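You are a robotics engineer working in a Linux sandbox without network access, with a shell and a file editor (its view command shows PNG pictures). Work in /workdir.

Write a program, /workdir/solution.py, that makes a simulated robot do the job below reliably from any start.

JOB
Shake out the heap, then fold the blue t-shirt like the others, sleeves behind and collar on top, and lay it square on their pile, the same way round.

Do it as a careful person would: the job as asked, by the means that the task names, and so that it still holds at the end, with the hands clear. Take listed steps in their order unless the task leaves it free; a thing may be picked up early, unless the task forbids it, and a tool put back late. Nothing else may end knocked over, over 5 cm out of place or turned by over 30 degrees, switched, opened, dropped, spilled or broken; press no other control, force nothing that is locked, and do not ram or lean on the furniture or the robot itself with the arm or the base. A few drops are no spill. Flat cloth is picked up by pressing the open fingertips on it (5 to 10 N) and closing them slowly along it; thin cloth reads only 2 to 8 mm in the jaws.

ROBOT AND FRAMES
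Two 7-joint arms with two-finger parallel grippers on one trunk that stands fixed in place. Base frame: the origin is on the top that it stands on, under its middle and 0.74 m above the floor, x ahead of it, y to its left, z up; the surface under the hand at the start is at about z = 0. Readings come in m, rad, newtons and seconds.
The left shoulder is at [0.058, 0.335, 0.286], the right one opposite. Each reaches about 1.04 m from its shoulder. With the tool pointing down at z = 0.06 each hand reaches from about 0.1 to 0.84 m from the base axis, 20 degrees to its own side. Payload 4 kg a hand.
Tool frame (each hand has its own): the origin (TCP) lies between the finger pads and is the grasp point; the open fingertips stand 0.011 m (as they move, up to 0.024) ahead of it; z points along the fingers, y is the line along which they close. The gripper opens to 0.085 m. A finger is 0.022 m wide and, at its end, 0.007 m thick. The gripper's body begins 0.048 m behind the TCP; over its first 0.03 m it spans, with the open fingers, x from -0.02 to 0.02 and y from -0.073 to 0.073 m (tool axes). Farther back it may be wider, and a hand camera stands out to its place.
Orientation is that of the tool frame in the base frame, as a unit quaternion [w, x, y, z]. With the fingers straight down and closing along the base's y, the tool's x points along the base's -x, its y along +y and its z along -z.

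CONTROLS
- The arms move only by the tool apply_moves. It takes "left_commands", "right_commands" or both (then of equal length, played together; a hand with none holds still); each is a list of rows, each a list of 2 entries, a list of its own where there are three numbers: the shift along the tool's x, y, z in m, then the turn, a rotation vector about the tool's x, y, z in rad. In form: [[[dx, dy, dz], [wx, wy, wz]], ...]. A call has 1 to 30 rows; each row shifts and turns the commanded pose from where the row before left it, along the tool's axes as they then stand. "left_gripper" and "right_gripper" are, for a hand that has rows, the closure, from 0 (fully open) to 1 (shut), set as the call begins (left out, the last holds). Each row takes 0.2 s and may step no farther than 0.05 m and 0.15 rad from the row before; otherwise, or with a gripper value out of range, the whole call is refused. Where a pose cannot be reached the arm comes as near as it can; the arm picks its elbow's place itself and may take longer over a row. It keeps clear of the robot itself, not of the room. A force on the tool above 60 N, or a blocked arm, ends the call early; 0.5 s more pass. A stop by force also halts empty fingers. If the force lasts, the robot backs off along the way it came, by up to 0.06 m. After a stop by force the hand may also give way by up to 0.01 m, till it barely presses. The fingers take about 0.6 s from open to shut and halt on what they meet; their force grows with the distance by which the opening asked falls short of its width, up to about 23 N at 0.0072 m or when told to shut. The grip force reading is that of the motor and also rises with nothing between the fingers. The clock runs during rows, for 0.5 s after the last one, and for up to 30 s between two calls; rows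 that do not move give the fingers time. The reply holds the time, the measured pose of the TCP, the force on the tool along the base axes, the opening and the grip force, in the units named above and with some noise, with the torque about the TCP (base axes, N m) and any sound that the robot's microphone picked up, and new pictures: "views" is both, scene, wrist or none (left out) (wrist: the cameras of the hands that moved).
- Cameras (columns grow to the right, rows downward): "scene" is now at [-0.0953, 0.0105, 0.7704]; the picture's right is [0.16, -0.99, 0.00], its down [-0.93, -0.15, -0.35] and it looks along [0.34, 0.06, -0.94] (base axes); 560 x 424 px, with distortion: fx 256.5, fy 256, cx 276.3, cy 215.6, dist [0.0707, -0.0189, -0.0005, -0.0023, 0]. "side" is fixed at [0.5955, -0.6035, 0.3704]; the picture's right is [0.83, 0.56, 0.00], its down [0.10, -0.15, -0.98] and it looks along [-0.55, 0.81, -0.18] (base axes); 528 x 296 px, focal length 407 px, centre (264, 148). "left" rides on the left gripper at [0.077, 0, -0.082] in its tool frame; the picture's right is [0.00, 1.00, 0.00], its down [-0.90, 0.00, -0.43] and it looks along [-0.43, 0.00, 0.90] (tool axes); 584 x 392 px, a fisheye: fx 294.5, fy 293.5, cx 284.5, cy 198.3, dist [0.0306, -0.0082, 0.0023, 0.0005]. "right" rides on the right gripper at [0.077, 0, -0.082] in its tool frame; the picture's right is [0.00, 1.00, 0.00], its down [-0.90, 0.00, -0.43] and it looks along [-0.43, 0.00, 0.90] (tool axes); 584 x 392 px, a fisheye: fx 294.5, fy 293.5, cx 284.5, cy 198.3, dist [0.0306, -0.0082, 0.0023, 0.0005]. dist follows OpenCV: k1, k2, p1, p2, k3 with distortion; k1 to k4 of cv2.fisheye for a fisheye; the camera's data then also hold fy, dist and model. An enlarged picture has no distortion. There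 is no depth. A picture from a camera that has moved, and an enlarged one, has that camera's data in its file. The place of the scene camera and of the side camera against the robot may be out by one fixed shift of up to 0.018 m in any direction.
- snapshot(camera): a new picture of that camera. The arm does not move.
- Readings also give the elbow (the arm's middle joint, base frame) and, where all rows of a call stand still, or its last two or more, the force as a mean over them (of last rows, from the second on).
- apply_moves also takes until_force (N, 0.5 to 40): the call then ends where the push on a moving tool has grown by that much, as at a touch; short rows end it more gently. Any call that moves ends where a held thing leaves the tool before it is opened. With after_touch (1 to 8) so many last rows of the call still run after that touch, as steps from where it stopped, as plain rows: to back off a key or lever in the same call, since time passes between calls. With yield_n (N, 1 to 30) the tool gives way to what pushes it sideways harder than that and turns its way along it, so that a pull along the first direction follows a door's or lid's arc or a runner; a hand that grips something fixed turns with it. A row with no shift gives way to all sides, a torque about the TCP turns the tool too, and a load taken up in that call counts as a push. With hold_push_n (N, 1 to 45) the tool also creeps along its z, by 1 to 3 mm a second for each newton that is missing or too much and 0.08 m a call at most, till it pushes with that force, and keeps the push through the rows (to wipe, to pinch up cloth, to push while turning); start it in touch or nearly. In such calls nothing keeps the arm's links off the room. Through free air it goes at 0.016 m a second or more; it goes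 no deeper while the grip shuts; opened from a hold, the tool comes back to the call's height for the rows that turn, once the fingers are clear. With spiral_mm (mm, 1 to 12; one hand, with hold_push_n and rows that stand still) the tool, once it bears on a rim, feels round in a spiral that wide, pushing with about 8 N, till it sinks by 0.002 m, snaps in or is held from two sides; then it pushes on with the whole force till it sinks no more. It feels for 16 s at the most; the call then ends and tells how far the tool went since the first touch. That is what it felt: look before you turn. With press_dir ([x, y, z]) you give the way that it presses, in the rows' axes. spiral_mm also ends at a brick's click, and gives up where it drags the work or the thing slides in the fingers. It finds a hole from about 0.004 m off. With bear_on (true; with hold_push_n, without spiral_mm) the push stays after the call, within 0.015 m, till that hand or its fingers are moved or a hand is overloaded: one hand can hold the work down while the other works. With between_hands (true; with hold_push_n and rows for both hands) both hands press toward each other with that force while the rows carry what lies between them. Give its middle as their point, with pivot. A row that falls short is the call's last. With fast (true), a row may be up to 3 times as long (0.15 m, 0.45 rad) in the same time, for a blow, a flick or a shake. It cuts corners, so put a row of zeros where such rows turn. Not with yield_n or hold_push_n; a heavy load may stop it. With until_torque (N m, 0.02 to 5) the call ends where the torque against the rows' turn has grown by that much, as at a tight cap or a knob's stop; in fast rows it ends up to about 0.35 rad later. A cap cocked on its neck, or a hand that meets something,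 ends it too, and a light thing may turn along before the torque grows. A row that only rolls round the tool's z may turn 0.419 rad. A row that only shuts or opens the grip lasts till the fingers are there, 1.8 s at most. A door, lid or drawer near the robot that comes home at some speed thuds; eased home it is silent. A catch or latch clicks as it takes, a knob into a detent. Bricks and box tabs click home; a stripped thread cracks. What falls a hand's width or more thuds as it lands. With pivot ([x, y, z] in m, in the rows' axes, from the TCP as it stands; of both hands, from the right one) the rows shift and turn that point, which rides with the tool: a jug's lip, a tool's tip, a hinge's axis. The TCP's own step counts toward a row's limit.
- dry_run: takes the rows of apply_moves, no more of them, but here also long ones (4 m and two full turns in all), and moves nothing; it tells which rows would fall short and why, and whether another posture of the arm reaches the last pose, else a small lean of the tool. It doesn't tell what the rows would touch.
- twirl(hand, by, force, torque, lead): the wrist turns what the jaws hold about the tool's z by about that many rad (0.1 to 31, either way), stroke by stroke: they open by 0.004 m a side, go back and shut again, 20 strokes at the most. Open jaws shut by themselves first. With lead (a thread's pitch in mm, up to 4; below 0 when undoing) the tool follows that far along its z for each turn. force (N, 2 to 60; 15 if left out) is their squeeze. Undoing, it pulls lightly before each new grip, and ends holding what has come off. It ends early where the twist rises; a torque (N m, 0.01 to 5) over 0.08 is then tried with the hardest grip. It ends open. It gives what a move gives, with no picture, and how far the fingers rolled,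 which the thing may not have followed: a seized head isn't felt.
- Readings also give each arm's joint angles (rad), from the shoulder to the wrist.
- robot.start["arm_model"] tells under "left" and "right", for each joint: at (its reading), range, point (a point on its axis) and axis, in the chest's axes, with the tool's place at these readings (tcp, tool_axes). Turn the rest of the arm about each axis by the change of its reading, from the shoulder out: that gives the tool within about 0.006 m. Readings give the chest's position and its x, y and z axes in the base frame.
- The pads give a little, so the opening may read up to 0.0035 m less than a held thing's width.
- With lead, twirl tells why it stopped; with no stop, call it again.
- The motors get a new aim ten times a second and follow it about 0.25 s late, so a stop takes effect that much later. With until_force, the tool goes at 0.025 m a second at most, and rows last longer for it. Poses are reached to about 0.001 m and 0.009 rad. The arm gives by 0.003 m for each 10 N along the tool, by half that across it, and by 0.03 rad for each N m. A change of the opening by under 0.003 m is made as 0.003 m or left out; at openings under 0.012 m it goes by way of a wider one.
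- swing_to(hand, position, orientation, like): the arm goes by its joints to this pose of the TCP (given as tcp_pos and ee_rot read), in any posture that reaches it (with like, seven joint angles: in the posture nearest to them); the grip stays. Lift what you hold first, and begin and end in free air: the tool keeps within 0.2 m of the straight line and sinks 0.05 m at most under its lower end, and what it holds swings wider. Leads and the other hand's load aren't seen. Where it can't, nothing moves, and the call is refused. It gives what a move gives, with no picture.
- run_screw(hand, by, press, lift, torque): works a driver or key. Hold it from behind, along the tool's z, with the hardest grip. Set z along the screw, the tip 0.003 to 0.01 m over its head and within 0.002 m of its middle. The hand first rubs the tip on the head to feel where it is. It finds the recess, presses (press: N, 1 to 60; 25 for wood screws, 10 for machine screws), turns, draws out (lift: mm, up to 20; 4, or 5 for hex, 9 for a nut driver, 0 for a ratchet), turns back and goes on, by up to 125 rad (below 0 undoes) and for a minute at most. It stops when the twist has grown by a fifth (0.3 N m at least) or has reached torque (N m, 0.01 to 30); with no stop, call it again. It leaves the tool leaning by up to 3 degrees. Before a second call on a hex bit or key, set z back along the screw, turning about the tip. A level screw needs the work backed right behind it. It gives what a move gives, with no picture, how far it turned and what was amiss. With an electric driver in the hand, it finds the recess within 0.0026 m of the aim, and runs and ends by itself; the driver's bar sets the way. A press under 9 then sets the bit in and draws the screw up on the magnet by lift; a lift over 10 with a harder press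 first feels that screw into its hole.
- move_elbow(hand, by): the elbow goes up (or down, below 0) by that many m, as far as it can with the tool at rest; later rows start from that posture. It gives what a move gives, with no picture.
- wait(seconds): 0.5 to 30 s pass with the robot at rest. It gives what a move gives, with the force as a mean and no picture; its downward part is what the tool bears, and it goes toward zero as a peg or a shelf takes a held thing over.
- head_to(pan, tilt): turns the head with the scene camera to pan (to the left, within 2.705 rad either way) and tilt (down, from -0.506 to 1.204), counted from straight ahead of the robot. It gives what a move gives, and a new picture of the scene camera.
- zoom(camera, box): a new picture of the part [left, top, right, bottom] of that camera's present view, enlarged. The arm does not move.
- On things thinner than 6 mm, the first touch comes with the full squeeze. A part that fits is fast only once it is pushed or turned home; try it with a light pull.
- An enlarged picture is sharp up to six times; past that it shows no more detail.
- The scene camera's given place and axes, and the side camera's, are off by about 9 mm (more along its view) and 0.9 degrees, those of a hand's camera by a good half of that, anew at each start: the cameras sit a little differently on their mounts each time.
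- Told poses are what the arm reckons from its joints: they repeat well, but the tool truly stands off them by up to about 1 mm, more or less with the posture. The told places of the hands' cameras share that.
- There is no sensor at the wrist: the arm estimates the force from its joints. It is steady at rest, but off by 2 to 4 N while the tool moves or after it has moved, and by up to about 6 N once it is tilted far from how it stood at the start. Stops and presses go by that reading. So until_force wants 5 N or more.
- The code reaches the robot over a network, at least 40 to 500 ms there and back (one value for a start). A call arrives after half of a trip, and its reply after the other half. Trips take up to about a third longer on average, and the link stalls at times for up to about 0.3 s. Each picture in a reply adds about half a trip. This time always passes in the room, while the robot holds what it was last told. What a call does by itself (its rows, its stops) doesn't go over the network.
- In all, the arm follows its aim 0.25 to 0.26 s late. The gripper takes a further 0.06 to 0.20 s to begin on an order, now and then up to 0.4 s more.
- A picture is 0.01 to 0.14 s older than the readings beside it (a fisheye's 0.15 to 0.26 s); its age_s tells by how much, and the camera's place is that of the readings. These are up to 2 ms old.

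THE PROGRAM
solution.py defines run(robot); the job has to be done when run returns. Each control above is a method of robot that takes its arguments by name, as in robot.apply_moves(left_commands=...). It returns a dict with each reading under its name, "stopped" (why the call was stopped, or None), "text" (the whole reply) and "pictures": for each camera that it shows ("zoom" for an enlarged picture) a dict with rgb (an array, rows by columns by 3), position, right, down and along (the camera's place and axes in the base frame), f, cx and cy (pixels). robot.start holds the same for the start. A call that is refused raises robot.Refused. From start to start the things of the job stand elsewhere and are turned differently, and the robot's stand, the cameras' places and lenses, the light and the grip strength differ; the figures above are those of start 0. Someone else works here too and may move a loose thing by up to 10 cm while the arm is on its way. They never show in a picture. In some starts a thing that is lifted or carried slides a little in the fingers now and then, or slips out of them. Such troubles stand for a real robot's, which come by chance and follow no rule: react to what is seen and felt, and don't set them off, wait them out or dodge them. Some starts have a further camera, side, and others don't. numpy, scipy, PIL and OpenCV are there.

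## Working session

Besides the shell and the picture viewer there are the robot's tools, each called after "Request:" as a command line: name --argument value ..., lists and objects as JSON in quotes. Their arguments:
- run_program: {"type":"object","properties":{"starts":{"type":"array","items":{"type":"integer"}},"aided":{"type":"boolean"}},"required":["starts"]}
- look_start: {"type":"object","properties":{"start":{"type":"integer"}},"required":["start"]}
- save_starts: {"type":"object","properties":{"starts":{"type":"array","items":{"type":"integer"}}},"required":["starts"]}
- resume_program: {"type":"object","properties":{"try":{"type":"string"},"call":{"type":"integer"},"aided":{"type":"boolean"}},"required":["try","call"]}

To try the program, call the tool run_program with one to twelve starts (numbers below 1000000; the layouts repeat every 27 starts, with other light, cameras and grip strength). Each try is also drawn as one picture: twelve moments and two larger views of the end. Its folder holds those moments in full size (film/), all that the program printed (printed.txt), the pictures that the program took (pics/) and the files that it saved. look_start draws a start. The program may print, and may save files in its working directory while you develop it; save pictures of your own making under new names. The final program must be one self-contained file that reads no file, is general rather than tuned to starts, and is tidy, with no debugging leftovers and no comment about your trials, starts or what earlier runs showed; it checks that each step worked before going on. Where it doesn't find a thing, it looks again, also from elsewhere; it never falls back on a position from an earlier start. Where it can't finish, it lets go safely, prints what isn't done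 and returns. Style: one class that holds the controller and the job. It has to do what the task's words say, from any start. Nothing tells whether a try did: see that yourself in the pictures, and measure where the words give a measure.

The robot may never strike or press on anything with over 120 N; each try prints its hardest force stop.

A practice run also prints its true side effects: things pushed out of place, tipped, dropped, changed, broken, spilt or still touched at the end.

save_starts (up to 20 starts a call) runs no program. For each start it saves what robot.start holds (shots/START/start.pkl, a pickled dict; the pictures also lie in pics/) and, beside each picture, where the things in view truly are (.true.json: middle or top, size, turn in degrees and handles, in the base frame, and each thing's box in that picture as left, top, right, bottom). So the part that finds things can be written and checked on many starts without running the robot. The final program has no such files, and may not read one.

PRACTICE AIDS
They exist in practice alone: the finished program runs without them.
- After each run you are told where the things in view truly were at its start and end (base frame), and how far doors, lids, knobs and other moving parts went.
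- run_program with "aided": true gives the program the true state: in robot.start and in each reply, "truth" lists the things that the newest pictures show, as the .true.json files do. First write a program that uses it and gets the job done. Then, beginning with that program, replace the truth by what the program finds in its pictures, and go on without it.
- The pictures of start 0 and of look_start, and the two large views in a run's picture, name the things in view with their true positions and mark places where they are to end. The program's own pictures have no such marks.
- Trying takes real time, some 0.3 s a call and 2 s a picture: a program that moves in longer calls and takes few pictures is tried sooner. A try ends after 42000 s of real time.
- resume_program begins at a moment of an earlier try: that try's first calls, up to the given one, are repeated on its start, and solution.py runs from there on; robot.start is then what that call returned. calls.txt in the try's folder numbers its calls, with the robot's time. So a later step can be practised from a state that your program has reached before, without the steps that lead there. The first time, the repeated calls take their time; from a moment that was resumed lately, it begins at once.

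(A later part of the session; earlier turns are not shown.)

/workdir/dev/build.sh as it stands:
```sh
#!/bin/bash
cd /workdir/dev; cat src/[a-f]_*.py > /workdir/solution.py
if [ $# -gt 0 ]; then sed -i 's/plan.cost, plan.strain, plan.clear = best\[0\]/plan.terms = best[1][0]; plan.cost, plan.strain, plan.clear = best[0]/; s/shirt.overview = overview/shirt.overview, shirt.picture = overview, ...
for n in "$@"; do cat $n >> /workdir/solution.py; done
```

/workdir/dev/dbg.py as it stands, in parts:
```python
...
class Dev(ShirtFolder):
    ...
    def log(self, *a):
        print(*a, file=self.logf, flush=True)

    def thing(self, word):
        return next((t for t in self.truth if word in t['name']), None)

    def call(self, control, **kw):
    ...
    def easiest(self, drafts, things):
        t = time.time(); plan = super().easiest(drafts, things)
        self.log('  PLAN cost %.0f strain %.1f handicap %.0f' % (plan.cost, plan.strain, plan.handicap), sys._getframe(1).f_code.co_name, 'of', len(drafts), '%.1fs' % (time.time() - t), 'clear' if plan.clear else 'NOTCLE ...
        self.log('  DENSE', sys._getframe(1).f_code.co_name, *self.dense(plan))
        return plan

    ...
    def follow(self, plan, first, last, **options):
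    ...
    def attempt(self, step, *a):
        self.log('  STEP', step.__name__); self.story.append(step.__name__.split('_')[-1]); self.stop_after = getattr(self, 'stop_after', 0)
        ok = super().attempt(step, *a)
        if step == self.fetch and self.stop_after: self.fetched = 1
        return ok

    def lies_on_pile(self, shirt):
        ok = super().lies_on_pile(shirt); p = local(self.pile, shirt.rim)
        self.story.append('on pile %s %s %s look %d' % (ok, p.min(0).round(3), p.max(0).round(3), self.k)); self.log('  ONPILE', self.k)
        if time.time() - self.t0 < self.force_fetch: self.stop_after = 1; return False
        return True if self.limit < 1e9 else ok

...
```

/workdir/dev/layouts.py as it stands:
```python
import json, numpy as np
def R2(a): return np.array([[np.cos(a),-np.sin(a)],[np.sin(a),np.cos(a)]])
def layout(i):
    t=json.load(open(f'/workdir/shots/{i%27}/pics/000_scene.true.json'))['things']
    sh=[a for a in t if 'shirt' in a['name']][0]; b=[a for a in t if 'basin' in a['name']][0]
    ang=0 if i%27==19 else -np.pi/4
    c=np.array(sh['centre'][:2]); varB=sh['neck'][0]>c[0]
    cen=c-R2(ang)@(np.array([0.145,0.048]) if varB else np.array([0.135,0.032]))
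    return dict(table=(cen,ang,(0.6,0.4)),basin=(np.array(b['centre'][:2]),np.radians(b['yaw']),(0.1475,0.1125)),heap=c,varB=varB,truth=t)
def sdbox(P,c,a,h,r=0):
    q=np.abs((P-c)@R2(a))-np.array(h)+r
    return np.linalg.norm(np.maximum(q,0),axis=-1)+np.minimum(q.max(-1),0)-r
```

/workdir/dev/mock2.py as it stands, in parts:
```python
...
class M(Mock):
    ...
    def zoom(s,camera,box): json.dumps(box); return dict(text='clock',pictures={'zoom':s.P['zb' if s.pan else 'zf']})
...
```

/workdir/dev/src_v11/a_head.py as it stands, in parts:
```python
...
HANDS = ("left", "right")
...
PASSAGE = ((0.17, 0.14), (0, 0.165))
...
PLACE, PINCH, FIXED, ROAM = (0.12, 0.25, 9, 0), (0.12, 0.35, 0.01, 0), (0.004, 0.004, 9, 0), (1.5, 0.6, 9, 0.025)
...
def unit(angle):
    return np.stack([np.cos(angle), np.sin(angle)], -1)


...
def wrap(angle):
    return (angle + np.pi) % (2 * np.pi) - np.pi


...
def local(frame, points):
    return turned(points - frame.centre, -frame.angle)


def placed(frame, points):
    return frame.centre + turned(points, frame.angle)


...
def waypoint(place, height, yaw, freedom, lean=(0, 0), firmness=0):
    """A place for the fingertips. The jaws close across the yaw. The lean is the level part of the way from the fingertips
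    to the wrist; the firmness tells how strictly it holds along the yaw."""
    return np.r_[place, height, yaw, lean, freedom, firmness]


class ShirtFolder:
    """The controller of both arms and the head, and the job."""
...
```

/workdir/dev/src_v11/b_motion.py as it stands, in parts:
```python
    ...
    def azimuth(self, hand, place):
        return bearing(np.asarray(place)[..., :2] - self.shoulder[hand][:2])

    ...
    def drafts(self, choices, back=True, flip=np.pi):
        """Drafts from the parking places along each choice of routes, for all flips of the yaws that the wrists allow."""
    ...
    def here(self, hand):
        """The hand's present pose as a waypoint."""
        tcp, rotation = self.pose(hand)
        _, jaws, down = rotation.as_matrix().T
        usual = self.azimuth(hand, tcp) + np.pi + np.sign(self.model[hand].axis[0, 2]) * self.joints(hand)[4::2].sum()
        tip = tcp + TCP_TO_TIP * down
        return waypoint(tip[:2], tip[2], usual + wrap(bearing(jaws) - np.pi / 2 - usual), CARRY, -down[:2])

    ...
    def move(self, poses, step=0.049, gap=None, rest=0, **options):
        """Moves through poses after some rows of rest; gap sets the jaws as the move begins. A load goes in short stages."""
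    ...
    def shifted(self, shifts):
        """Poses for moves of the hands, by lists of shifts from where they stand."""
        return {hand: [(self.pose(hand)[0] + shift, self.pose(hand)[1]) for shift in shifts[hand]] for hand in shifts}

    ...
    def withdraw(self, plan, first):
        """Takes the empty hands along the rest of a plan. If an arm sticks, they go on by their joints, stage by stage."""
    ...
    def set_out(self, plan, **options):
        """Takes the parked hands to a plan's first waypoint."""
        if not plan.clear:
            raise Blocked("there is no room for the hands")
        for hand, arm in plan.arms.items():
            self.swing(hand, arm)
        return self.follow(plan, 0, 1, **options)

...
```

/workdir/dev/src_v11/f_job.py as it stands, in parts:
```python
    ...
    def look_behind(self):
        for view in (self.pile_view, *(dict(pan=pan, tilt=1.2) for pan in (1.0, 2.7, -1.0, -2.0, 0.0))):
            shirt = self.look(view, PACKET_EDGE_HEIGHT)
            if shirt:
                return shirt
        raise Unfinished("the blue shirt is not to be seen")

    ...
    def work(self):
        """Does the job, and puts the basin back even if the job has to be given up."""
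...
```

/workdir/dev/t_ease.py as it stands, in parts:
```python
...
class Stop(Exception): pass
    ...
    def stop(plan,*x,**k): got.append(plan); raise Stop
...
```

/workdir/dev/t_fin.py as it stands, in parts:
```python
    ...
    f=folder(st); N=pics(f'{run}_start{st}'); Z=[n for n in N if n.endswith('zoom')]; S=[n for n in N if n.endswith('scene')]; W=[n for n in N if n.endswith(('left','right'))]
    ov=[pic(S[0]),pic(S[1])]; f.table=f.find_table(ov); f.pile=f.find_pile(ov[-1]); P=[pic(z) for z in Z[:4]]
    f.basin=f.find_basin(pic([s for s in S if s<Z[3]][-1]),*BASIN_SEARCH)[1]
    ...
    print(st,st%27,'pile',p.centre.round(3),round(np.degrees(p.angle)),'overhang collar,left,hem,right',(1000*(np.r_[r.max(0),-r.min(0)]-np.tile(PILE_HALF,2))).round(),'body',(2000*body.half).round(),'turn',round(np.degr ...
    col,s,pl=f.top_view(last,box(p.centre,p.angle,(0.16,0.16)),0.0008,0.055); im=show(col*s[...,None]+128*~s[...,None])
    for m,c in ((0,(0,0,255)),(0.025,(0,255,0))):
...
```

View /tmp/a.png

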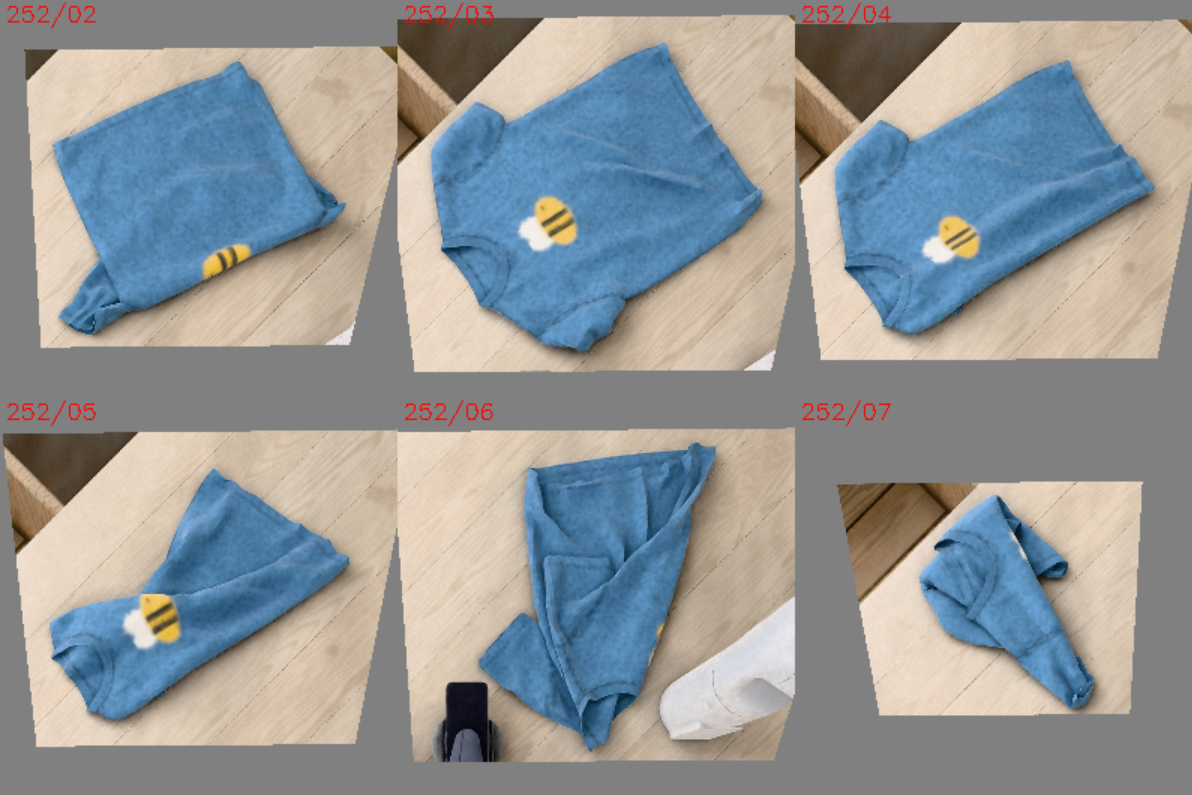

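```bash
cd /workdir/dev; export OMP_NUM_THREADS=1; sed -i 's/ov=\[pic(S\[0\]),pic(S\[1\])\]/ov=[pic(S[0]),pic([s for s in S if s<Z[0]][-1])]/' t_fin.py; python3 t_fin.py 024
```

```text
270 0 pile [-0.159  0.43 ] 16 overhang collar,left,hem,right [-7.  9.  1.  6.] body [210. 186.] turn -1 out 12 True
273 3 pile [-0.164  0.241] 60 overhang collar,left,hem,right [-16.  -3.   5.   6.] body [204. 183.] turn 0 out 10 True
274 4 pile [-0.101  0.451] 16 overhang collar,left,hem,right [-1. 13. -5.  4.] body [210. 192.] turn -2 out 10 True
275 5 pile [-0.162  0.236] 29 overhang collar,left,hem,right [-5.  2.  1. -1.] body [210. 180.] turn 0 out 13 True
276 6 pile [-0.246  0.169] 41 overhang collar,left,hem,right [-13. -12.  -0.  -1.] body [204. 171.] turn -1 out 9 True
277 7 pile [-0.126  0.165] 22 overhang collar,left,hem,right [-11.  -5.   4.  -7.] body [213. 174.] turn 0 out 6 True
279 9 pile [-0.122  0.169] 80 overhang collar,left,hem,right [-5.  6. -3.  4.] body [210. 189.] turn -1 out 11 True
281 11 pile [-0.228  0.376] 11 overhang collar,left,hem,right [-4.  8.  2. -6.] body [213. 183.] turn 0 out 9 True
287 17 pile [-0.087  0.183] 39 overhang collar,left,hem,right [-6. 12. -1.  2.] body [204. 192.] turn -1 out 13 True
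288 18 pile [-0.159  0.243] 52 overhang collar,left,hem,right [-2.  4. -3.  4.] body [210. 180.] turn -2 out 13 True
289 19 pile [-0.213  0.125] 113 overhang collar,left,hem,right [-4. -2. -0.  7.] body [213. 183.] turn -3 out 8 True
294 24 pile [-0.095  0.168] 24 overhang collar,left,hem,right [-10. -11.   2.  -1.] body [207. 171.] turn -1 out 10 True
```

View /tmp/a.png

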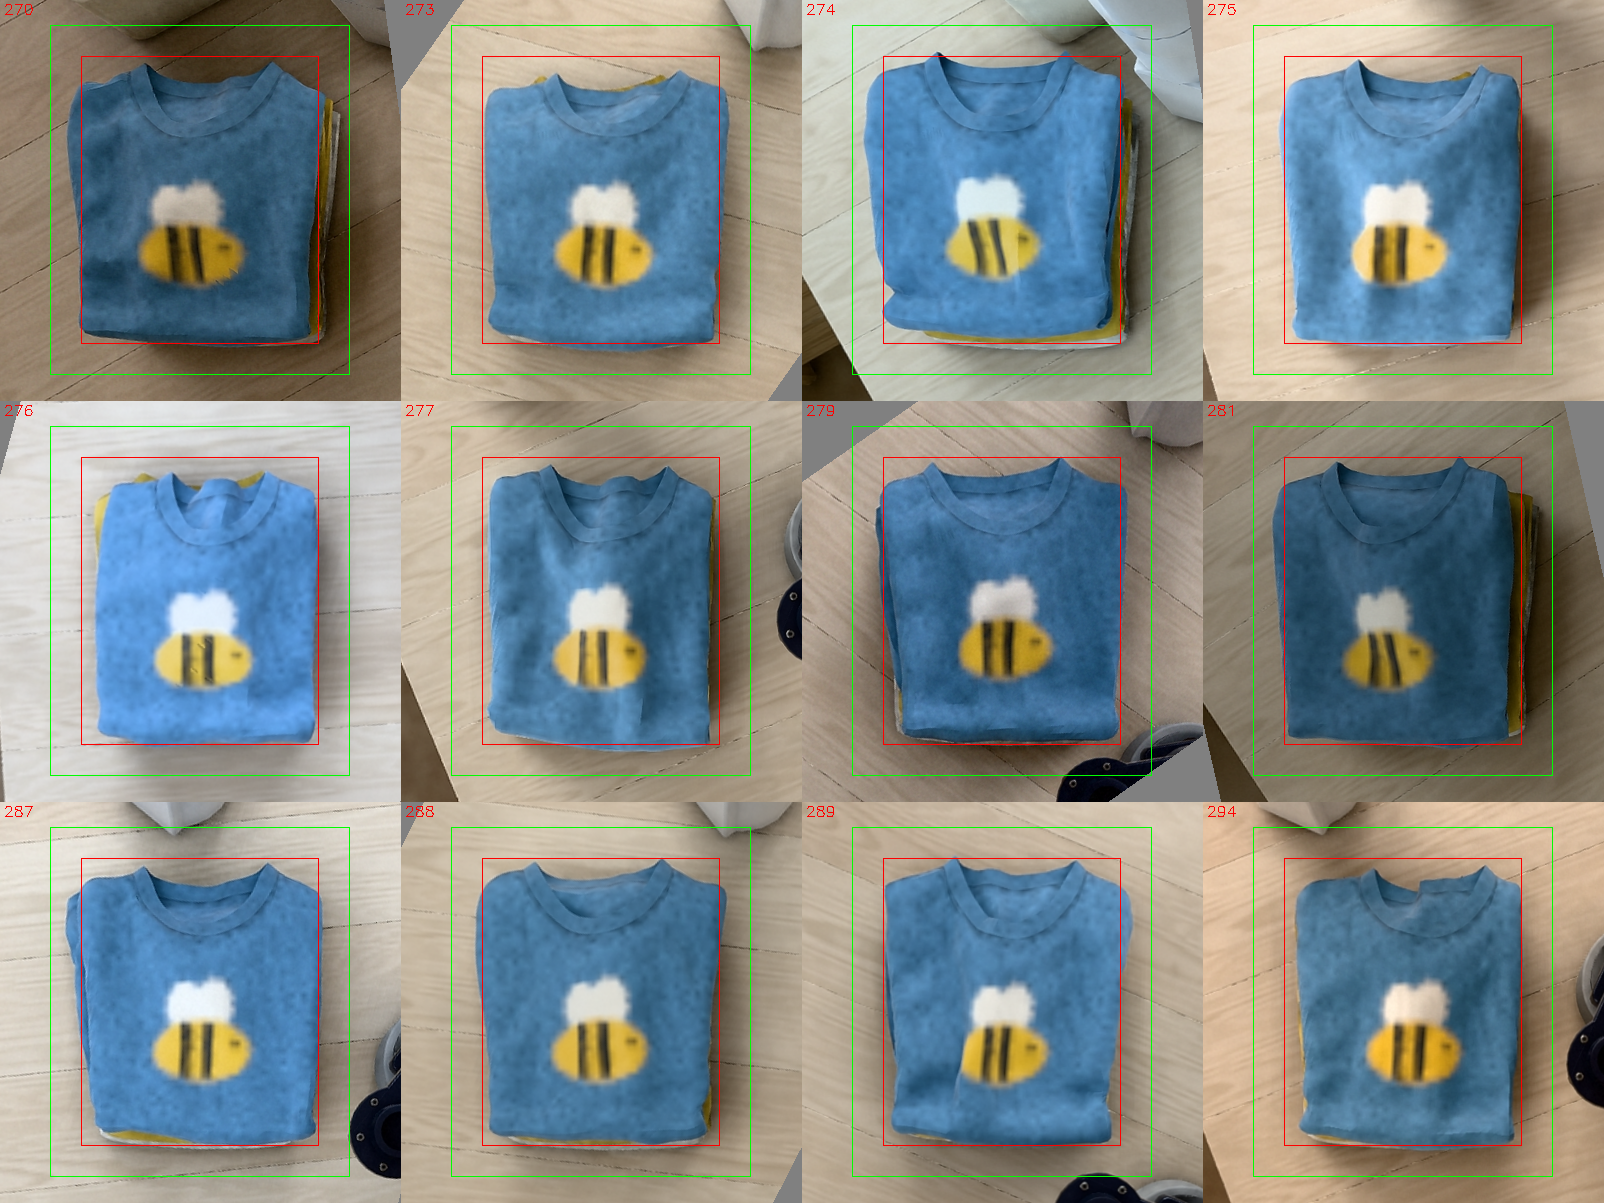

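```bash
cd /workdir/dev; export OMP_NUM_THREADS=1; sed -e 's/f.top_view(last,box(p.centre,p.angle,(0.16,0.16)),0.0008,0.055)/f.top_view(pic(Z[-2]),box(p.centre,p.angle,(0.16,0.16)),0.0008,0.035)/' -e 's#/tmp/a.png#/tmp/b.png#' t_fin.py > t_fin0.py; python3 t_fin0.py 024 > /dev/null; python3 - <<'E'
import cv2
cv2.imwrite('/tmp/b.png',cv2.resize(cv2.imread('/tmp/b.png'),None,fx=0.6,fy=0.6,interpolation=cv2.INTER_AREA))
import pickle,glob
for d in sorted(glob.glob('/workdir/runs/023_start*')):
    D=pickle.load(open(sorted(glob.glob(d+'/look*.pkl'))[-1],'rb'))
    print(d[-3:],[(t['name'][:14],t.get('size'),t.get('top_z'),t['centre'][2]) for t in D['truth'] if 'shirt' in t['name']])
print(D['truth'])
E
ls /workdir/runs/024_*/pics/000_side.png
```

```text
246 [('folded yellow ', [0.189, 0.229, 0.021], None, 0.031), ('folded white t', [0.189, 0.229, 0.021], None, 0.01), ('blue t-shirt', None, 0.079, 0.056)]
251 [('folded yellow ', [0.189, 0.229, 0.021], None, 0.031), ('folded white t', [0.189, 0.229, 0.021], None, 0.01), ('blue t-shirt', None, 0.081, 0.056)]
252 [('folded yellow ', [0.189, 0.229, 0.021], None, 0.031), ('folded white t', [0.189, 0.229, 0.021], None, 0.01), ('blue t-shirt', None, 0.052, 0.016)]
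254 [('folded yellow ', [0.189, 0.229, 0.021], None, 0.031), ('folded white t', [0.189, 0.229, 0.021], None, 0.01), ('blue t-shirt', None, 0.079, 0.056)]
255 [('folded yellow ', [0.189, 0.229, 0.021], None, 0.031), ('folded white t', [0.189, 0.229, 0.021], None, 0.01), ('blue t-shirt', None, 0.079, 0.055)]
256 [('folded yellow ', [0.189, 0.229, 0.021], None, 0.031), ('folded white t', [0.189, 0.229, 0.021], None, 0.01), ('blue t-shirt', None, 0.088, 0.058)]
257 [('folded yellow ', [0.189, 0.229, 0.021], None, 0.031), ('folded white t', [0.189, 0.229, 0.021], None, 0.01), ('blue t-shirt', None, 0.078, 0.056)]
258 [('folded white t', [0.189, 0.229, 0.021], None, 0.01), ('folded yellow ', [0.189, 0.229, 0.021], None, 0.031), ('blue t-shirt', None, 0.09, 0.059)]
263 [('folded yellow ', [0.189, 0.229, 0.021], None, 0.031), ('folded white t', [0.189, 0.229, 0.021], None, 0.01), ('blue t-shirt', None, 0.082, 0.056)]
264 [('folded yellow ', [0.189, 0.229, 0.021], None, 0.031), ('folded white t', [0.189, 0.229, 0.021], None, 0.01), ('blue t-shirt', None, 0.079, 0.056)]
266 [('folded yellow ', [0.189, 0.229, 0.021], None, 0.031), ('folded white t', [0.189, 0.229, 0.021], None, 0.01), ('blue t-shirt', None, 0.084, 0.057)]
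268 [('folded yellow ', [0.189, 0.229, 0.021], None, 0.031), ('folded white t', [0.189, 0.229, 0.021], None, 0.01), ('blue t-shirt', None, 0.078, 0.055)]
[{'name': 'folded yellow t-shirt', 'centre': [-0.188, 0.416, 0.031], 'size': [0.189, 0.229, 0.021], 'yaw': -16.0, 'tilt': 0, 'foot_top_z': [0.021, 0.042]}, {'name': 'folded white t-shirt', 'centre': [-0.186, 0.415, 0.01], 'size': [0.189, 0.229, 0.021], 'yaw': -18.0, 'tilt': 0, 'foot_top_z': [-0.002, 0.022]}, {'name': 'blue t-shirt', 'centre': [-0.193, 0.407, 0.055], 'corners': [[-0.149, 0.288, 0.056], [-0.068, 0.474, 0.05], [-0.255, 0.529, 0.051], [-0.304, 0.346, 0.068]], 'top_z': 0.078, 'own_corners': [[-0.199, 0.519, 0.052], [-0.141, 0.48, 0.058], [-0.158, 0.448, 0.052], [-0.176, 0.431, 0.046]], 'lies_open': 0.28, 'neck': [-0.16, 0.513, 0.043]}, {'name': 'washing basin', 'centre': [0.284, -0.414, 0.043], 'size': [0.295, 0.225, 0.085], 'yaw': 0.0, 'tilt': 0, 'foot_top_z': [0.0, 0.085]}]
/workdir/runs/024_start270/pics/000_side.png
/workdir/runs/024_start273/pics/000_side.png
/workdir/runs/024_start274/pics/000_side.png
/workdir/runs/024_start275/pics/000_side.png
/workdir/runs/024_start276/pics/000_side.png
/workdir/runs/024_start277/pics/000_side.png
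/workdir/runs/024_start279/pics/000_side.png
/workdir/runs/024_start281/pics/000_side.png
/workdir/runs/024_start287/pics/000_side.png
/workdir/runs/024_start288/pics/000_side.png
/workdir/runs/024_start289/pics/000_side.png
/workdir/runs/024_start294/pics/000_side.png
```

View /tmp/b.png

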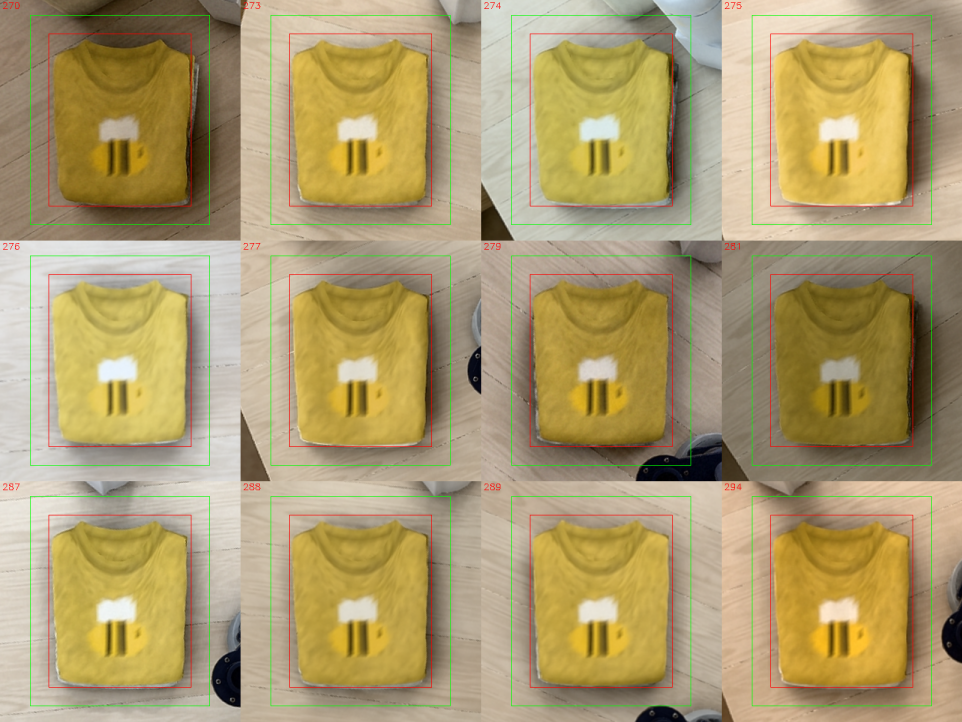

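```bash
cd /workdir/runs; python3 - <<'E'
import cv2,glob,numpy as np
ims=[]
for st in (274,277,289,281,276,294):
    im=cv2.imread(sorted(glob.glob(f'024_start{st}/pics/*zoom.png'))[-1]); print(im.shape); im=cv2.resize(im,(560,424),interpolation=cv2.INTER_AREA); cv2.putText(im,str(st),(3,16),0,0.6,(0,0,255),2); ims.append(im)
cv2.imwrite('/tmp/c.png',np.vstack([np.hstack(ims[:3]),np.hstack(ims[3:])]))
E
grep -n "pat\b\|def pat\|smooth" /workdir/dev/*.py | head
```

```text
(420, 560, 3)
(420, 560, 3)
(420, 560, 3)
(420, 560, 3)
(420, 560, 3)
(420, 560, 3)
/workdir/dev/dbg.py:52:        o['smooth'] = round(plan.cost - T.sum()); return o
/workdir/dev/ed.py:2:def path(fn): return fn if os.path.exists(fn) else '/workdir/dev/src/'+fn+('' if fn.endswith('.py') else '.py')
/workdir/dev/final_v11.py:68:# Shaking and laying down: the strokes, how far the cloth is dragged to smooth it, and how the fingers wipe off it.
/workdir/dev/lib1.py:42:    def path(s, ways, tag='', step=0.048, astep=0.14, **kw):
/workdir/dev/t_stack2.py:2:def hard(e): return sum(int(v.split('@')[0]) for k,v in e.items() if k!='smooth' and k[1:] not in ('lean','roll','yaw'))
/workdir/dev/t_two.py:27:    o['smooth']=round(plan.cost-T.sum()); return o
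```

View /tmp/c.png

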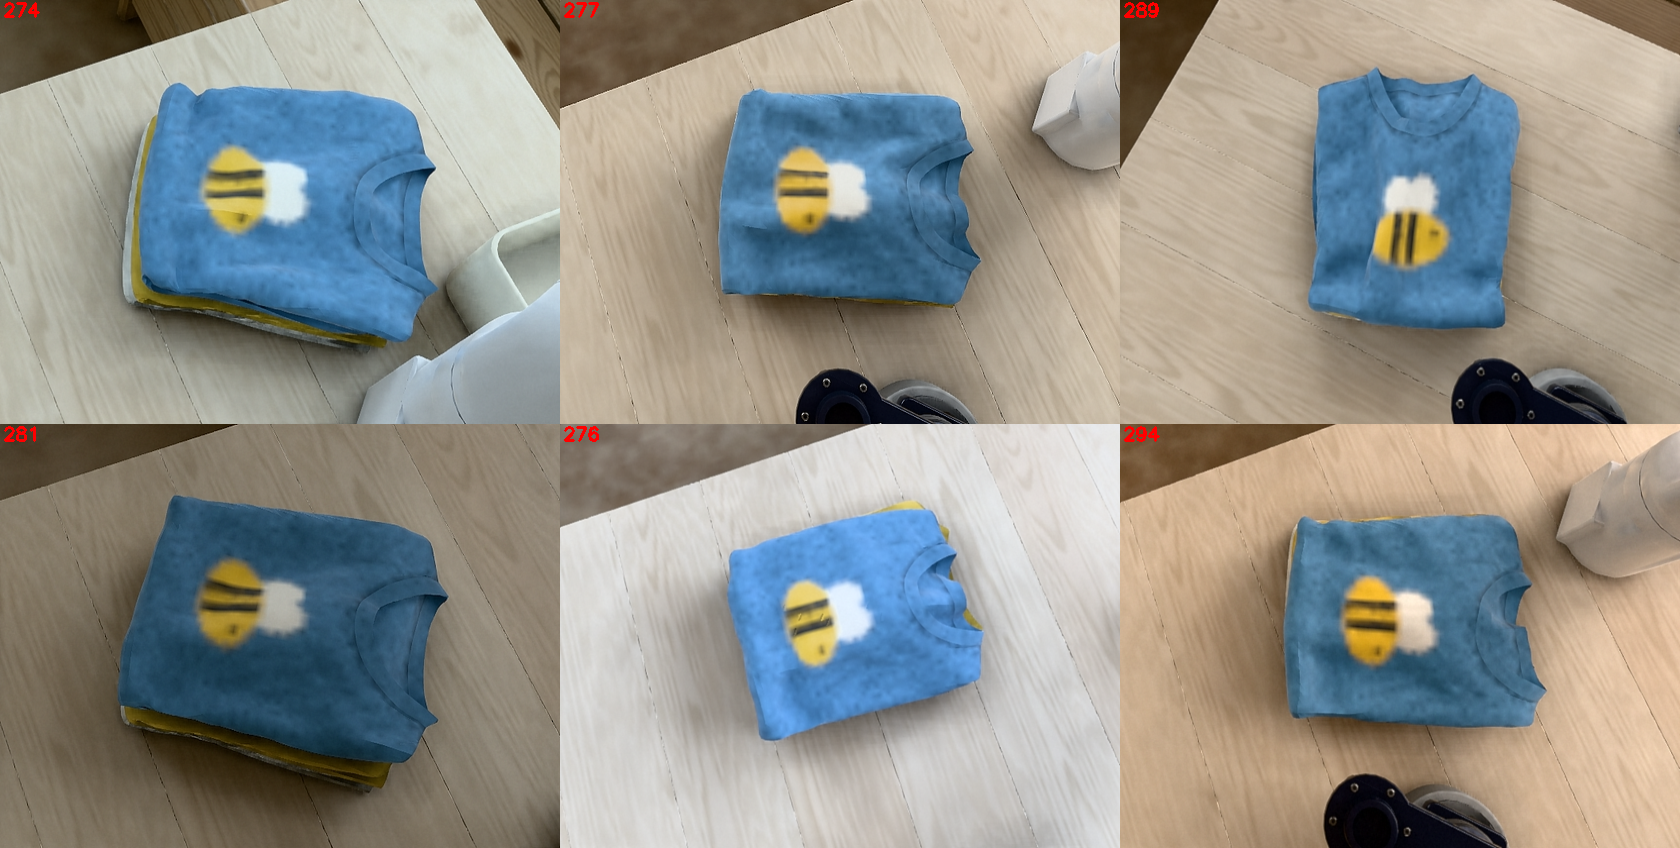

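```bash
cd /workdir/runs; python3 - <<'E'
import pickle,glob
for d in sorted(glob.glob('02[23]_start*')):
    out=[]
    for n in sorted(glob.glob(d+'/look*.pkl')):
        D=pickle.load(open(n,'rb')); t=[t for t in D['truth'] if 'blue' in t['name']][0]; out.append('%.0f/%.0f'%(1000*t['top_z'],1000*t['centre'][2]))
    print(d,out,[c[2] for c in t['corners']],t['lies_open'])
E
ls 023_start256/pics | tail -32 | grep png | tr '\n' ' '
```

```text
022_start220 ['116/33', '33/7', '38/5', '27/7', '31/8', '82/56'] [0.056, 0.049, 0.06, 0.059] 0.28
022_start222 ['116/33', '28/6', '27/5', '29/8', '28/9', '84/58'] [0.048, 0.057, 0.054, 0.048] 0.26
022_start223 ['116/33', '40/7', '28/4', '22/6', '24/9', '82/58'] [0.051, 0.051, 0.068, 0.053] 0.28
022_start224 ['116/33', '30/7', '32/5', '28/6', '28/8', '78/55'] [0.061, 0.06, 0.049, 0.064] 0.29
022_start229 ['116/33', '31/7', '26/5', '24/7', '31/9', '80/56'] [0.05, 0.052, 0.058, 0.065] 0.28
022_start230 ['116/33', '31/7', '35/7', '30/5', '29/7', '26/8', '85/55'] [0.063, 0.051, 0.048, 0.062] 0.29
022_start233 ['116/33', '35/7', '36/5', '36/7', '25/9', '83/58'] [0.051, 0.058, 0.061, 0.063] 0.28
022_start234 ['116/33', '30/7', '29/5', '29/7', '30/9', '82/57'] [0.064, 0.048, 0.056, 0.056] 0.27
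022_start235 ['116/33', '34/7', '28/5', '24/6', '26/8', '79/56'] [0.063, 0.053, 0.055, 0.073] 0.28
022_start237 ['116/33', '29/6', '25/5', '25/6', '27/8', '79/55'] [0.065, 0.049, 0.054, 0.057] 0.28
022_start240 ['116/33', '29/7', '30/5', '23/6', '31/8', '78/56'] [0.049, 0.053, 0.056, 0.057] 0.27
022_start242 ['116/33', '59/17', '39/11', '40/12', '31/5', '30/6', '27/8', '84/57'] [0.057, 0.044, 0.057, 0.056] 0.28
023_start246 ['116/33', '35/7', '26/5', '25/6', '24/8', '79/56'] [0.057, 0.051, 0.054, 0.067] 0.28
023_start251 ['116/33', '27/7', '30/5', '30/6', '29/8', '81/56'] [0.053, 0.052, 0.065, 0.069] 0.27
023_start252 ['116/33', '34/7', '32/5', '23/6', '42/10', '40/7', '52/16'] [0.011, 0.021, 0.008, 0.002] 0.27
023_start254 ['116/33', '30/7', '28/5', '22/6', '30/8', '79/56'] [0.036, 0.063, 0.068, 0.056] 0.29
023_start255 ['116/33', '30/7', '30/5', '27/6', '30/8', '79/55'] [0.046, 0.034, 0.061, 0.059] 0.29
023_start256 ['116/33', '28/7', '32/5', '26/7', '30/8', '88/58'] [0.049, 0.057, 0.067, 0.066] 0.28
023_start257 ['116/33', '33/7', '36/5', '36/7', '30/8', '78/56'] [0.066, 0.048, 0.059, 0.065] 0.29
023_start258 ['116/33', '28/7', '30/5', '26/7', '29/9', '90/59'] [0.05, 0.05, 0.047, 0.064] 0.27
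023_start263 ['116/33', '36/7', '32/5', '23/6', '26/8', '82/56'] [0.066, 0.05, 0.051, 0.069] 0.27
023_start264 ['116/33', '31/7', '28/4', '27/7', '30/8', '79/56'] [0.058, 0.061, 0.057, 0.063] 0.29
023_start266 ['116/33', '32/7', '28/5', '28/6', '27/8', '84/57'] [0.057, 0.045, 0.052, 0.064] 0.27
023_start268 ['116/33', '35/7', '29/4', '21/6', '28/8', '78/55'] [0.056, 0.05, 0.051, 0.068] 0.28
165_right.png 165_scene.png 166_left.png 166_right.png 166_scene.png 167_left.png 167_right.png 171_scene.png 172_scene.png 173_scene.png 174_zoom.png 175_scene.png 176_scene.png 180_right.png 181_scene.png 190_scene.png 
```

```bash
cd /workdir/dev; for s in 256 258 263; do ls ../runs/023_start$s/pics | grep -E "(left|right).png" | tail -6 | tr '\n' ' '; echo; done; python3 - <<'E'
import cv2,glob,numpy as np
ims=[]
for st in (256,258,263):
    N=sorted(glob.glob(f'/workdir/runs/023_start{st}/pics/*_left.png')+glob.glob(f'/workdir/runs/023_start{st}/pics/*_right.png'))
    for n in N[-3:-1]:
        im=cv2.imread(n); cv2.putText(im,str(st)+' '+n.split('/')[-1],(3,16),0,0.6,(0,0,255),2); ims.append(im)
cv2.imwrite('/tmp/c.png',np.vstack([np.hstack(ims[0::2]),np.hstack(ims[1::2])]))
E
```

```text
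165_right.png 166_left.png 166_right.png 167_left.png 167_right.png 180_right.png 
167_right.png 168_left.png 168_right.png 169_left.png 169_right.png 181_right.png 
163_right.png 164_left.png 164_right.png 165_left.png 165_right.png 177_left.png 
```

View /tmp/c.png

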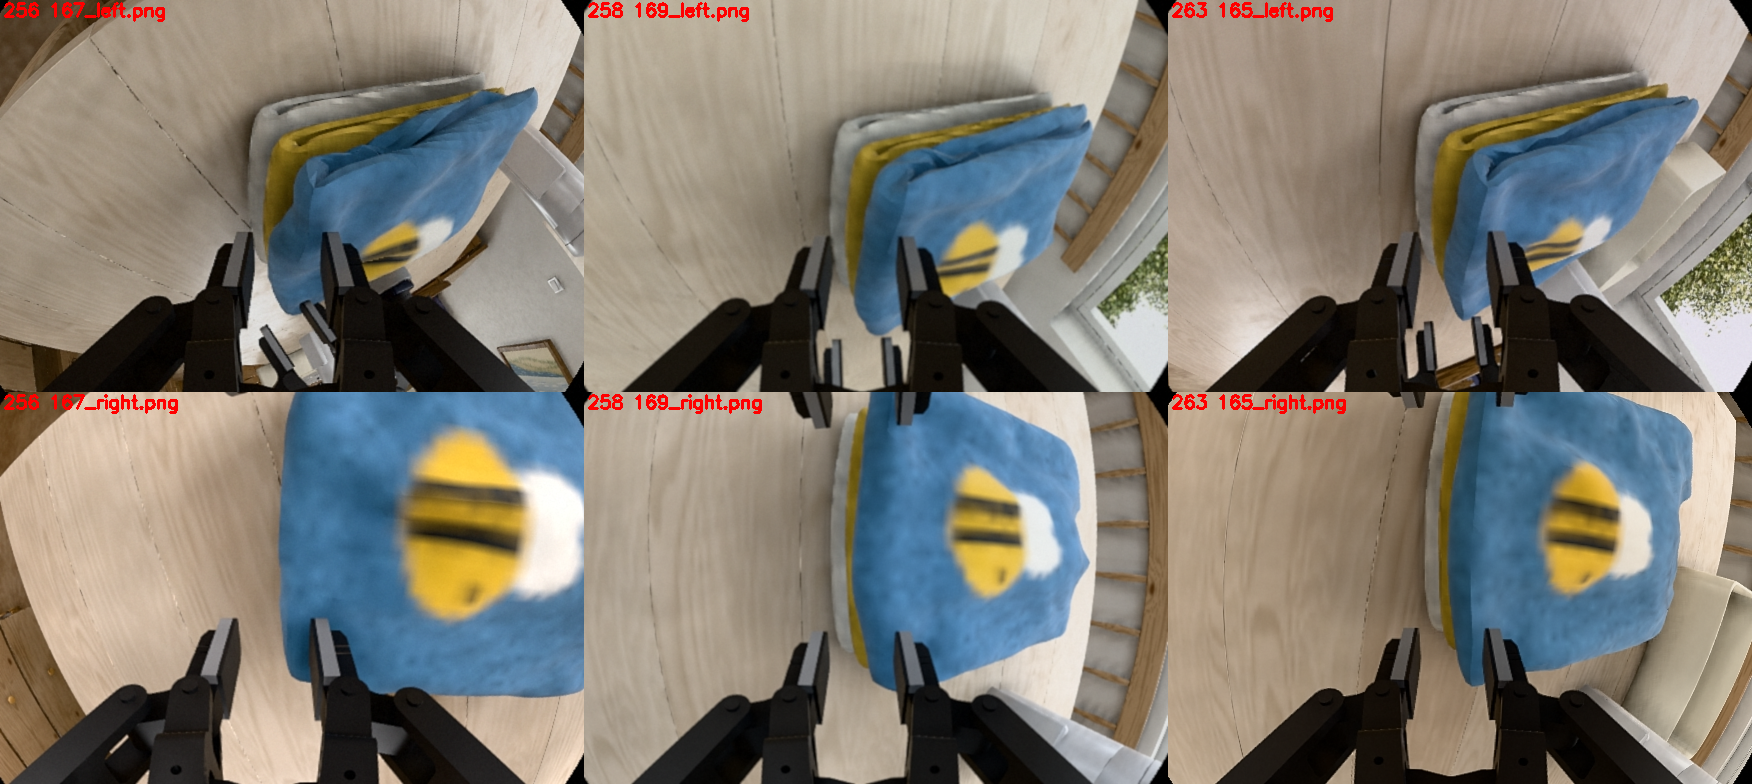

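```bash
cd /workdir/dev; export OMP_NUM_THREADS=1; cat > x3.py <<'E'


class Dev(Dev):
    def note(self, tag):
        t = self.thing('blue t')
        if t: self.story.append('%s top %.0f mid %.0f neck %s' % (tag, 1000 * t['top_z'], 1000 * t['centre'][2], (1000 * np.r_[local(self.pile, np.array(t['neck'][:2])), t['neck'][2]]).round().astype(int).tolist()))
        self.log('  NOTE', self.story[-1])

    def tips_to(self, hands, stops, **options):
        return self.move(self.shifted({h: [np.r_[(x - local(self.pile, self.here(h)[:2])[0]) * unit(self.pile.angle), z - self.here(h)[2]] for x, z in stops] for h in hands}), **options)

    def let_go(self, plan, at, gap=0.02):
        if sys._getframe(1).f_code.co_name != 'stack': return super().let_go(plan, at, gap)
        with suppress(Blocked):
            ShirtFolder.follow(self, plan, at, at + 1, step=0.015, gap=gap, rest=2)
        x0 = local(self.pile, self.here('left')[:2])[0]
        self.tips_to(HANDS, [(x0, 0.11)], step=0.03, views='both'); self.note('free')
        v = self.st % 3
        if v == 0: self.tips_to(HANDS, [(-0.08, 0.11), (-0.08, 0.075), (-0.08, 0.052)], step=0.025); self.tips_to(HANDS, [(-0.08, 0.11), (x0, 0.12)], step=0.025, views='both')
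        if v == 1: self.tips_to(HANDS, [(-0.065, 0.11), (-0.065, 0.075), (-0.07, 0.055), (-0.085, 0.055)], step=0.025); self.tips_to(HANDS, [(-0.09, 0.11), (x0, 0.12)], step=0.025, views='both')
        if v == 2: self.tips_to(HANDS, [(-0.04, 0.11), (-0.045, 0.065), (-0.13, 0.06)], step=0.025); self.tips_to(HANDS, [(x0, 0.12)], step=0.025, views='both')
        self.note('v%d' % v)
        self.withdraw(plan, at + 1)

    def pat(self):
        spots = placed(self.pile, [(-0.085, 0), (-0.02, 0), (0.045, 0)])
        stops, choices = np.array([self.middle] + [stop for stop in (*PASSAGE, (-0.17, 0.29)) if stop[0] > spots[0][0] - 0.06] + [spots[0]]), []
        for hand in HANDS:
            yaws = np.unwrap(self.azimuth(hand, stops)) + np.pi
            way = [waypoint(stop, 0.3, yaw, ROAM) for stop, yaw in zip(stops, yaws)]
            yaw = yaws[-1] + wrap(2 * (self.pile.angle - yaws[-1])) / 2
            down = [waypoint(s, z, yaw, PINCH) for s in spots for z in (0.11, 0.053, 0.11)]
            choices.append({hand: [*way, *down, *way[::-1]]})
        plan, at = self.easiest(self.drafts(choices), [self.basin, self.pile]), len(stops) + 1
        self.set_out(plan, gap=0.04); self.follow(plan, 1, at, views='wrist'); self.note('pre')
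        for k in range(3):
            self.follow(plan, at + 3 * k - (k > 0), at + 3 * k + 1, step=0.025); self.follow(plan, at + 3 * k + 1, at + 3 * k + 2, step=0.025, views='wrist'); self.note('p%d' % k)
        self.withdraw(plan, at + 8)

    def fold_and_stack(self):
        super().fold_and_stack(); self.note('end')
        with suppress(Exception): self.call('zoom', camera='side', box=self.side_box())
        self.attempt(self.pat); self.lies_on_pile(self.look_behind()); self.note('end2')
        with suppress(Exception): self.call('zoom', camera='side', box=self.side_box())

    def side_box(self):
        p = self.robot.start['pictures']['side']; d = np.r_[self.pile.centre, 0.05] - p['position']; z = d @ p['along']
        u, v = p['cx'] + p['f'] * (d @ p['right']) / z, p['cy'] + p['f'] * (d @ p['down']) / z
        return [int(u - 60), int(v - 34), int(u + 60), int(v + 34)]


def trial(f, robot):
    f.limit = 8200
    try:
        f.work()
    finally:
        print(f.story); f.log(f.story)
E
./build.sh dbg.py x3.py; sed -n 1,200p mock2.py | head -120
```

```text
import pickle, json, sys, os, glob, numpy as np, cv2, time
from mock0 import *
from layouts import layout
PILES={8:(-0.116,0.479,56),10:(-0.129,0.444,45),11:(-0.231,0.361,11),12:(-0.093,0.446,45),14:(-0.148,0.414,78),15:(-0.124,0.427,46),17:(-0.093,0.193,39),18:(-0.155,0.251,52),20:(-0.166,0.408,56),21:(-0.1,0.456,66),23:(-0.153,0.409,74),26:(-0.178,0.151,67),22:(-0.202,0.333,36),1:(-0.128,0.451,43),4:(-0.103,0.446,16),0:(-0.156,0.427,14),2:(-0.12,0.454,40),3:(-0.17,0.233,60),5:(-0.187,0.243,29),6:(-0.251,0.175,42),7:(-0.113,0.171,22),9:(-0.131,0.165,80),13:(-0.251,0.255,25),16:(-0.189,0.276,52),19:(-0.211,0.121,114),24:(-0.096,0.179,24),25:(-0.171,0.402,73)}
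def rd(b):
    p={k:np.array(v) if isinstance(v,list) else v for k,v in json.load(open(b+'.json')).items()}; p['rgb']=cv2.imread(b+'.png')[:,:,::-1].copy(); return p
class M(Mock):
    """pictures of run 007 where there are any"""
    def __init__(s,st):
        super().__init__(st); s.pan=0; s.gap={h:0.085 for h in s.arm}; s.w={h:0 for h in s.arm}
        N=[n[:-4] for n in sorted(glob.glob(f'/workdir/runs/007_start{st if st in (27,34,36,127,52,33) else 27}/pics/*.png')) if '/000' not in n]
        Z=[n for n in N if n.endswith('zoom')]; S=[n for n in N if n.endswith('scene')]; bef=lambda z:[x for x in S if x<z][-1]
        s.P=dict(front=rd(bef(Z[0])),zf=rd(Z[0]),back=rd(bef(Z[1])),zb=rd(Z[1]),**{h:[rd(n) for n in N if n.endswith(h)][:2] for h in s.arm})
    def rep(s,txt=''):
        o=super().rep(txt)
        for h in s.arm: o[h+'_finger_gap']=max(s.gap[h],0.004); o[h+'_force']=[0,0,7]
        o['pictures']={'scene':s.P['back' if s.pan else 'front']}; return o
    def apply_moves(s,**kw):
        for h in s.arm:
            if h+'_gripper' in kw: assert 0<=kw[h+'_gripper']<=1,kw[h+'_gripper']; s.gap[h]=0.085*(1-kw[h+'_gripper'])
        json.dumps(kw)
        if 'until_force' in kw:
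            for h in s.arm:
                if h+'_commands' in kw: r=kw[h+'_commands']; kw[h+'_commands']=r[:max(len(r)-(5 if len(r)>14 else 11),1)]
        return super().apply_moves(**kw)
    def head_to(s,pan,tilt): s.pan=pan; return s.rep()
    def dry_run(s,**k): return dict(text='every row is in reach')
    def snapshot(s,camera):
        if camera=='scene': return dict(text='clock',pictures=s.rep()['pictures'])
        s.w[camera]+=1; return dict(text='clock',pictures={camera:s.P[camera][(s.w[camera]-1)%2]})
    def zoom(s,camera,box): json.dumps(box); return dict(text='clock',pictures={'zoom':s.P['zb' if s.pan else 'zf']})
def main(st):
    ns={}; exec(compile(open('/workdir/solution.py').read(),'/workdir/solution.py','exec'),ns); globals().update({k:v for k,v in ns.items() if k in ('box','placed','OUTLINE','local','unit','length','bearing','lifted','HANDS','CELL','BASIN_HALF')})
    Dev=ns['Dev']; real=st in (27,34,36,127,52,33); L=layout(st)
    class D(Dev):
        poly=None; bee=None
        def synth(s,poly,pic):
            pic=dict(pic,camera='scene'); pic['rgb']=np.full_like(pic['rgb'],150); cv2.fillPoly(pic['rgb'],[(s.project(pic,lifted(poly,0.003))*16).astype(np.int32)],(50,110,150),cv2.LINE_AA,4)
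            if s.bee is not None: cv2.fillPoly(pic['rgb'],[(s.project(pic,lifted(s.bee+0.025*unit(np.arange(0,6.2,0.3)),0.003))*16).astype(np.int32)],(220,180,30),cv2.LINE_AA,4)
            return pic
        def show(s,poly):
            s.poly=poly
            for k,q in (('front','front'),('zf','front'),('back','back'),('zb','back')): s.robot.P[k]=s.synth(poly,s.robot.P[q])
        def survey(s):
            if real: return super().survey()
            s.park(); s.table=box(*L['table']); x,y,a=PILES.get(st%27,(L['table'][0][0]-0.22,L['table'][0][1]+0.27,10+st*37%90)); s.pile=box((x,y),np.radians(a),(0.11,0.089),0.04); s.pile_view=dict(pan=2,tilt=1.2)
            s.show(L['heap']+ns['turned'](unit(np.arange(0,6.28,0.2))*[0.078,0.115],L['table'][1]+np.pi/4))
        def find_basin(s,pic,near,r): return (1,box(*L['basin'],0.085)) if r>0.2 else (1,box(s.basin.centre,s.basin.angle,BASIN_HALF,0.085))
        def close_ups(s,*a):
            p=super().close_ups(*a); return p if s.poly is None else []
        def front_shows(s,by_hem):
            super().front_shows(by_hem)
            if not by_hem: s.first=bool(int(os.environ.get('FACE',st%2))); return s.first
            return not s.first
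        def let_go(s,plan,*args):
            a,b=(s.here(h) for h in HANDS); super().let_go(plan,*args)
            if sys._getframe(1).f_code.co_name!='lay_out': return
            d=bearing(a[:2]-b[:2])+np.pi/2; back=plan.arms['left'].tcp[plan.keys[3]][:2]-a[:2]
            fr=box((a[:2]+b[:2])/2,ns['wrap'](d if unit(d)@back>0 else d+np.pi),(0,0)); s.log('  LAID %.2f %.2f %.0f'%(*fr.centre,np.degrees(fr.angle))); s.lays=getattr(s,'lays',0)+1
            h=np.array([[-0.02,0.22],[0.03,0.22],[0.07,0.155],[0.29,0.152]])
            s.bee=placed(fr,(0.255,0)) if s.lays>1 else placed(fr,(0.02,0))
            s.show(placed(fr,np.vstack([h,h[::-1]*(1,-1)]) if s.lays==1 else OUTLINE-(0.02,0)))
        def tuck(s,shirt,frame):
            super().tuck(shirt,frame); side=frame.spread[0]; p=local(frame,ns['along_edges'](s.poly,200)); p[:,1]=side*np.minimum(side*p[:,1],ns["CREASE"]); s.show(placed(frame,p))
        def locate_pile(s): pass
        def fetch(s,shirt):
            super().fetch(shirt); s.lays=0; s.show(s.middle+unit(np.arange(0,6.28,0.2))*[0.078,0.115])
        def stack(s,shirt,packet):
            super().stack(shirt,packet); s.bee=None; s.show(ns['box_corners'](s.pile))
        def lies_on_pile(s,shirt): return True
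    ns["Dev"]=D
    os.environ['ST']=str(st); os.environ['LOG']='/tmp/mock%s.txt'%st; os.environ['OUT']='/tmp/m_'; ns['run'](M(st))
if __name__=='__main__':
    for st in sys.argv[1:]: main(int(st))
```

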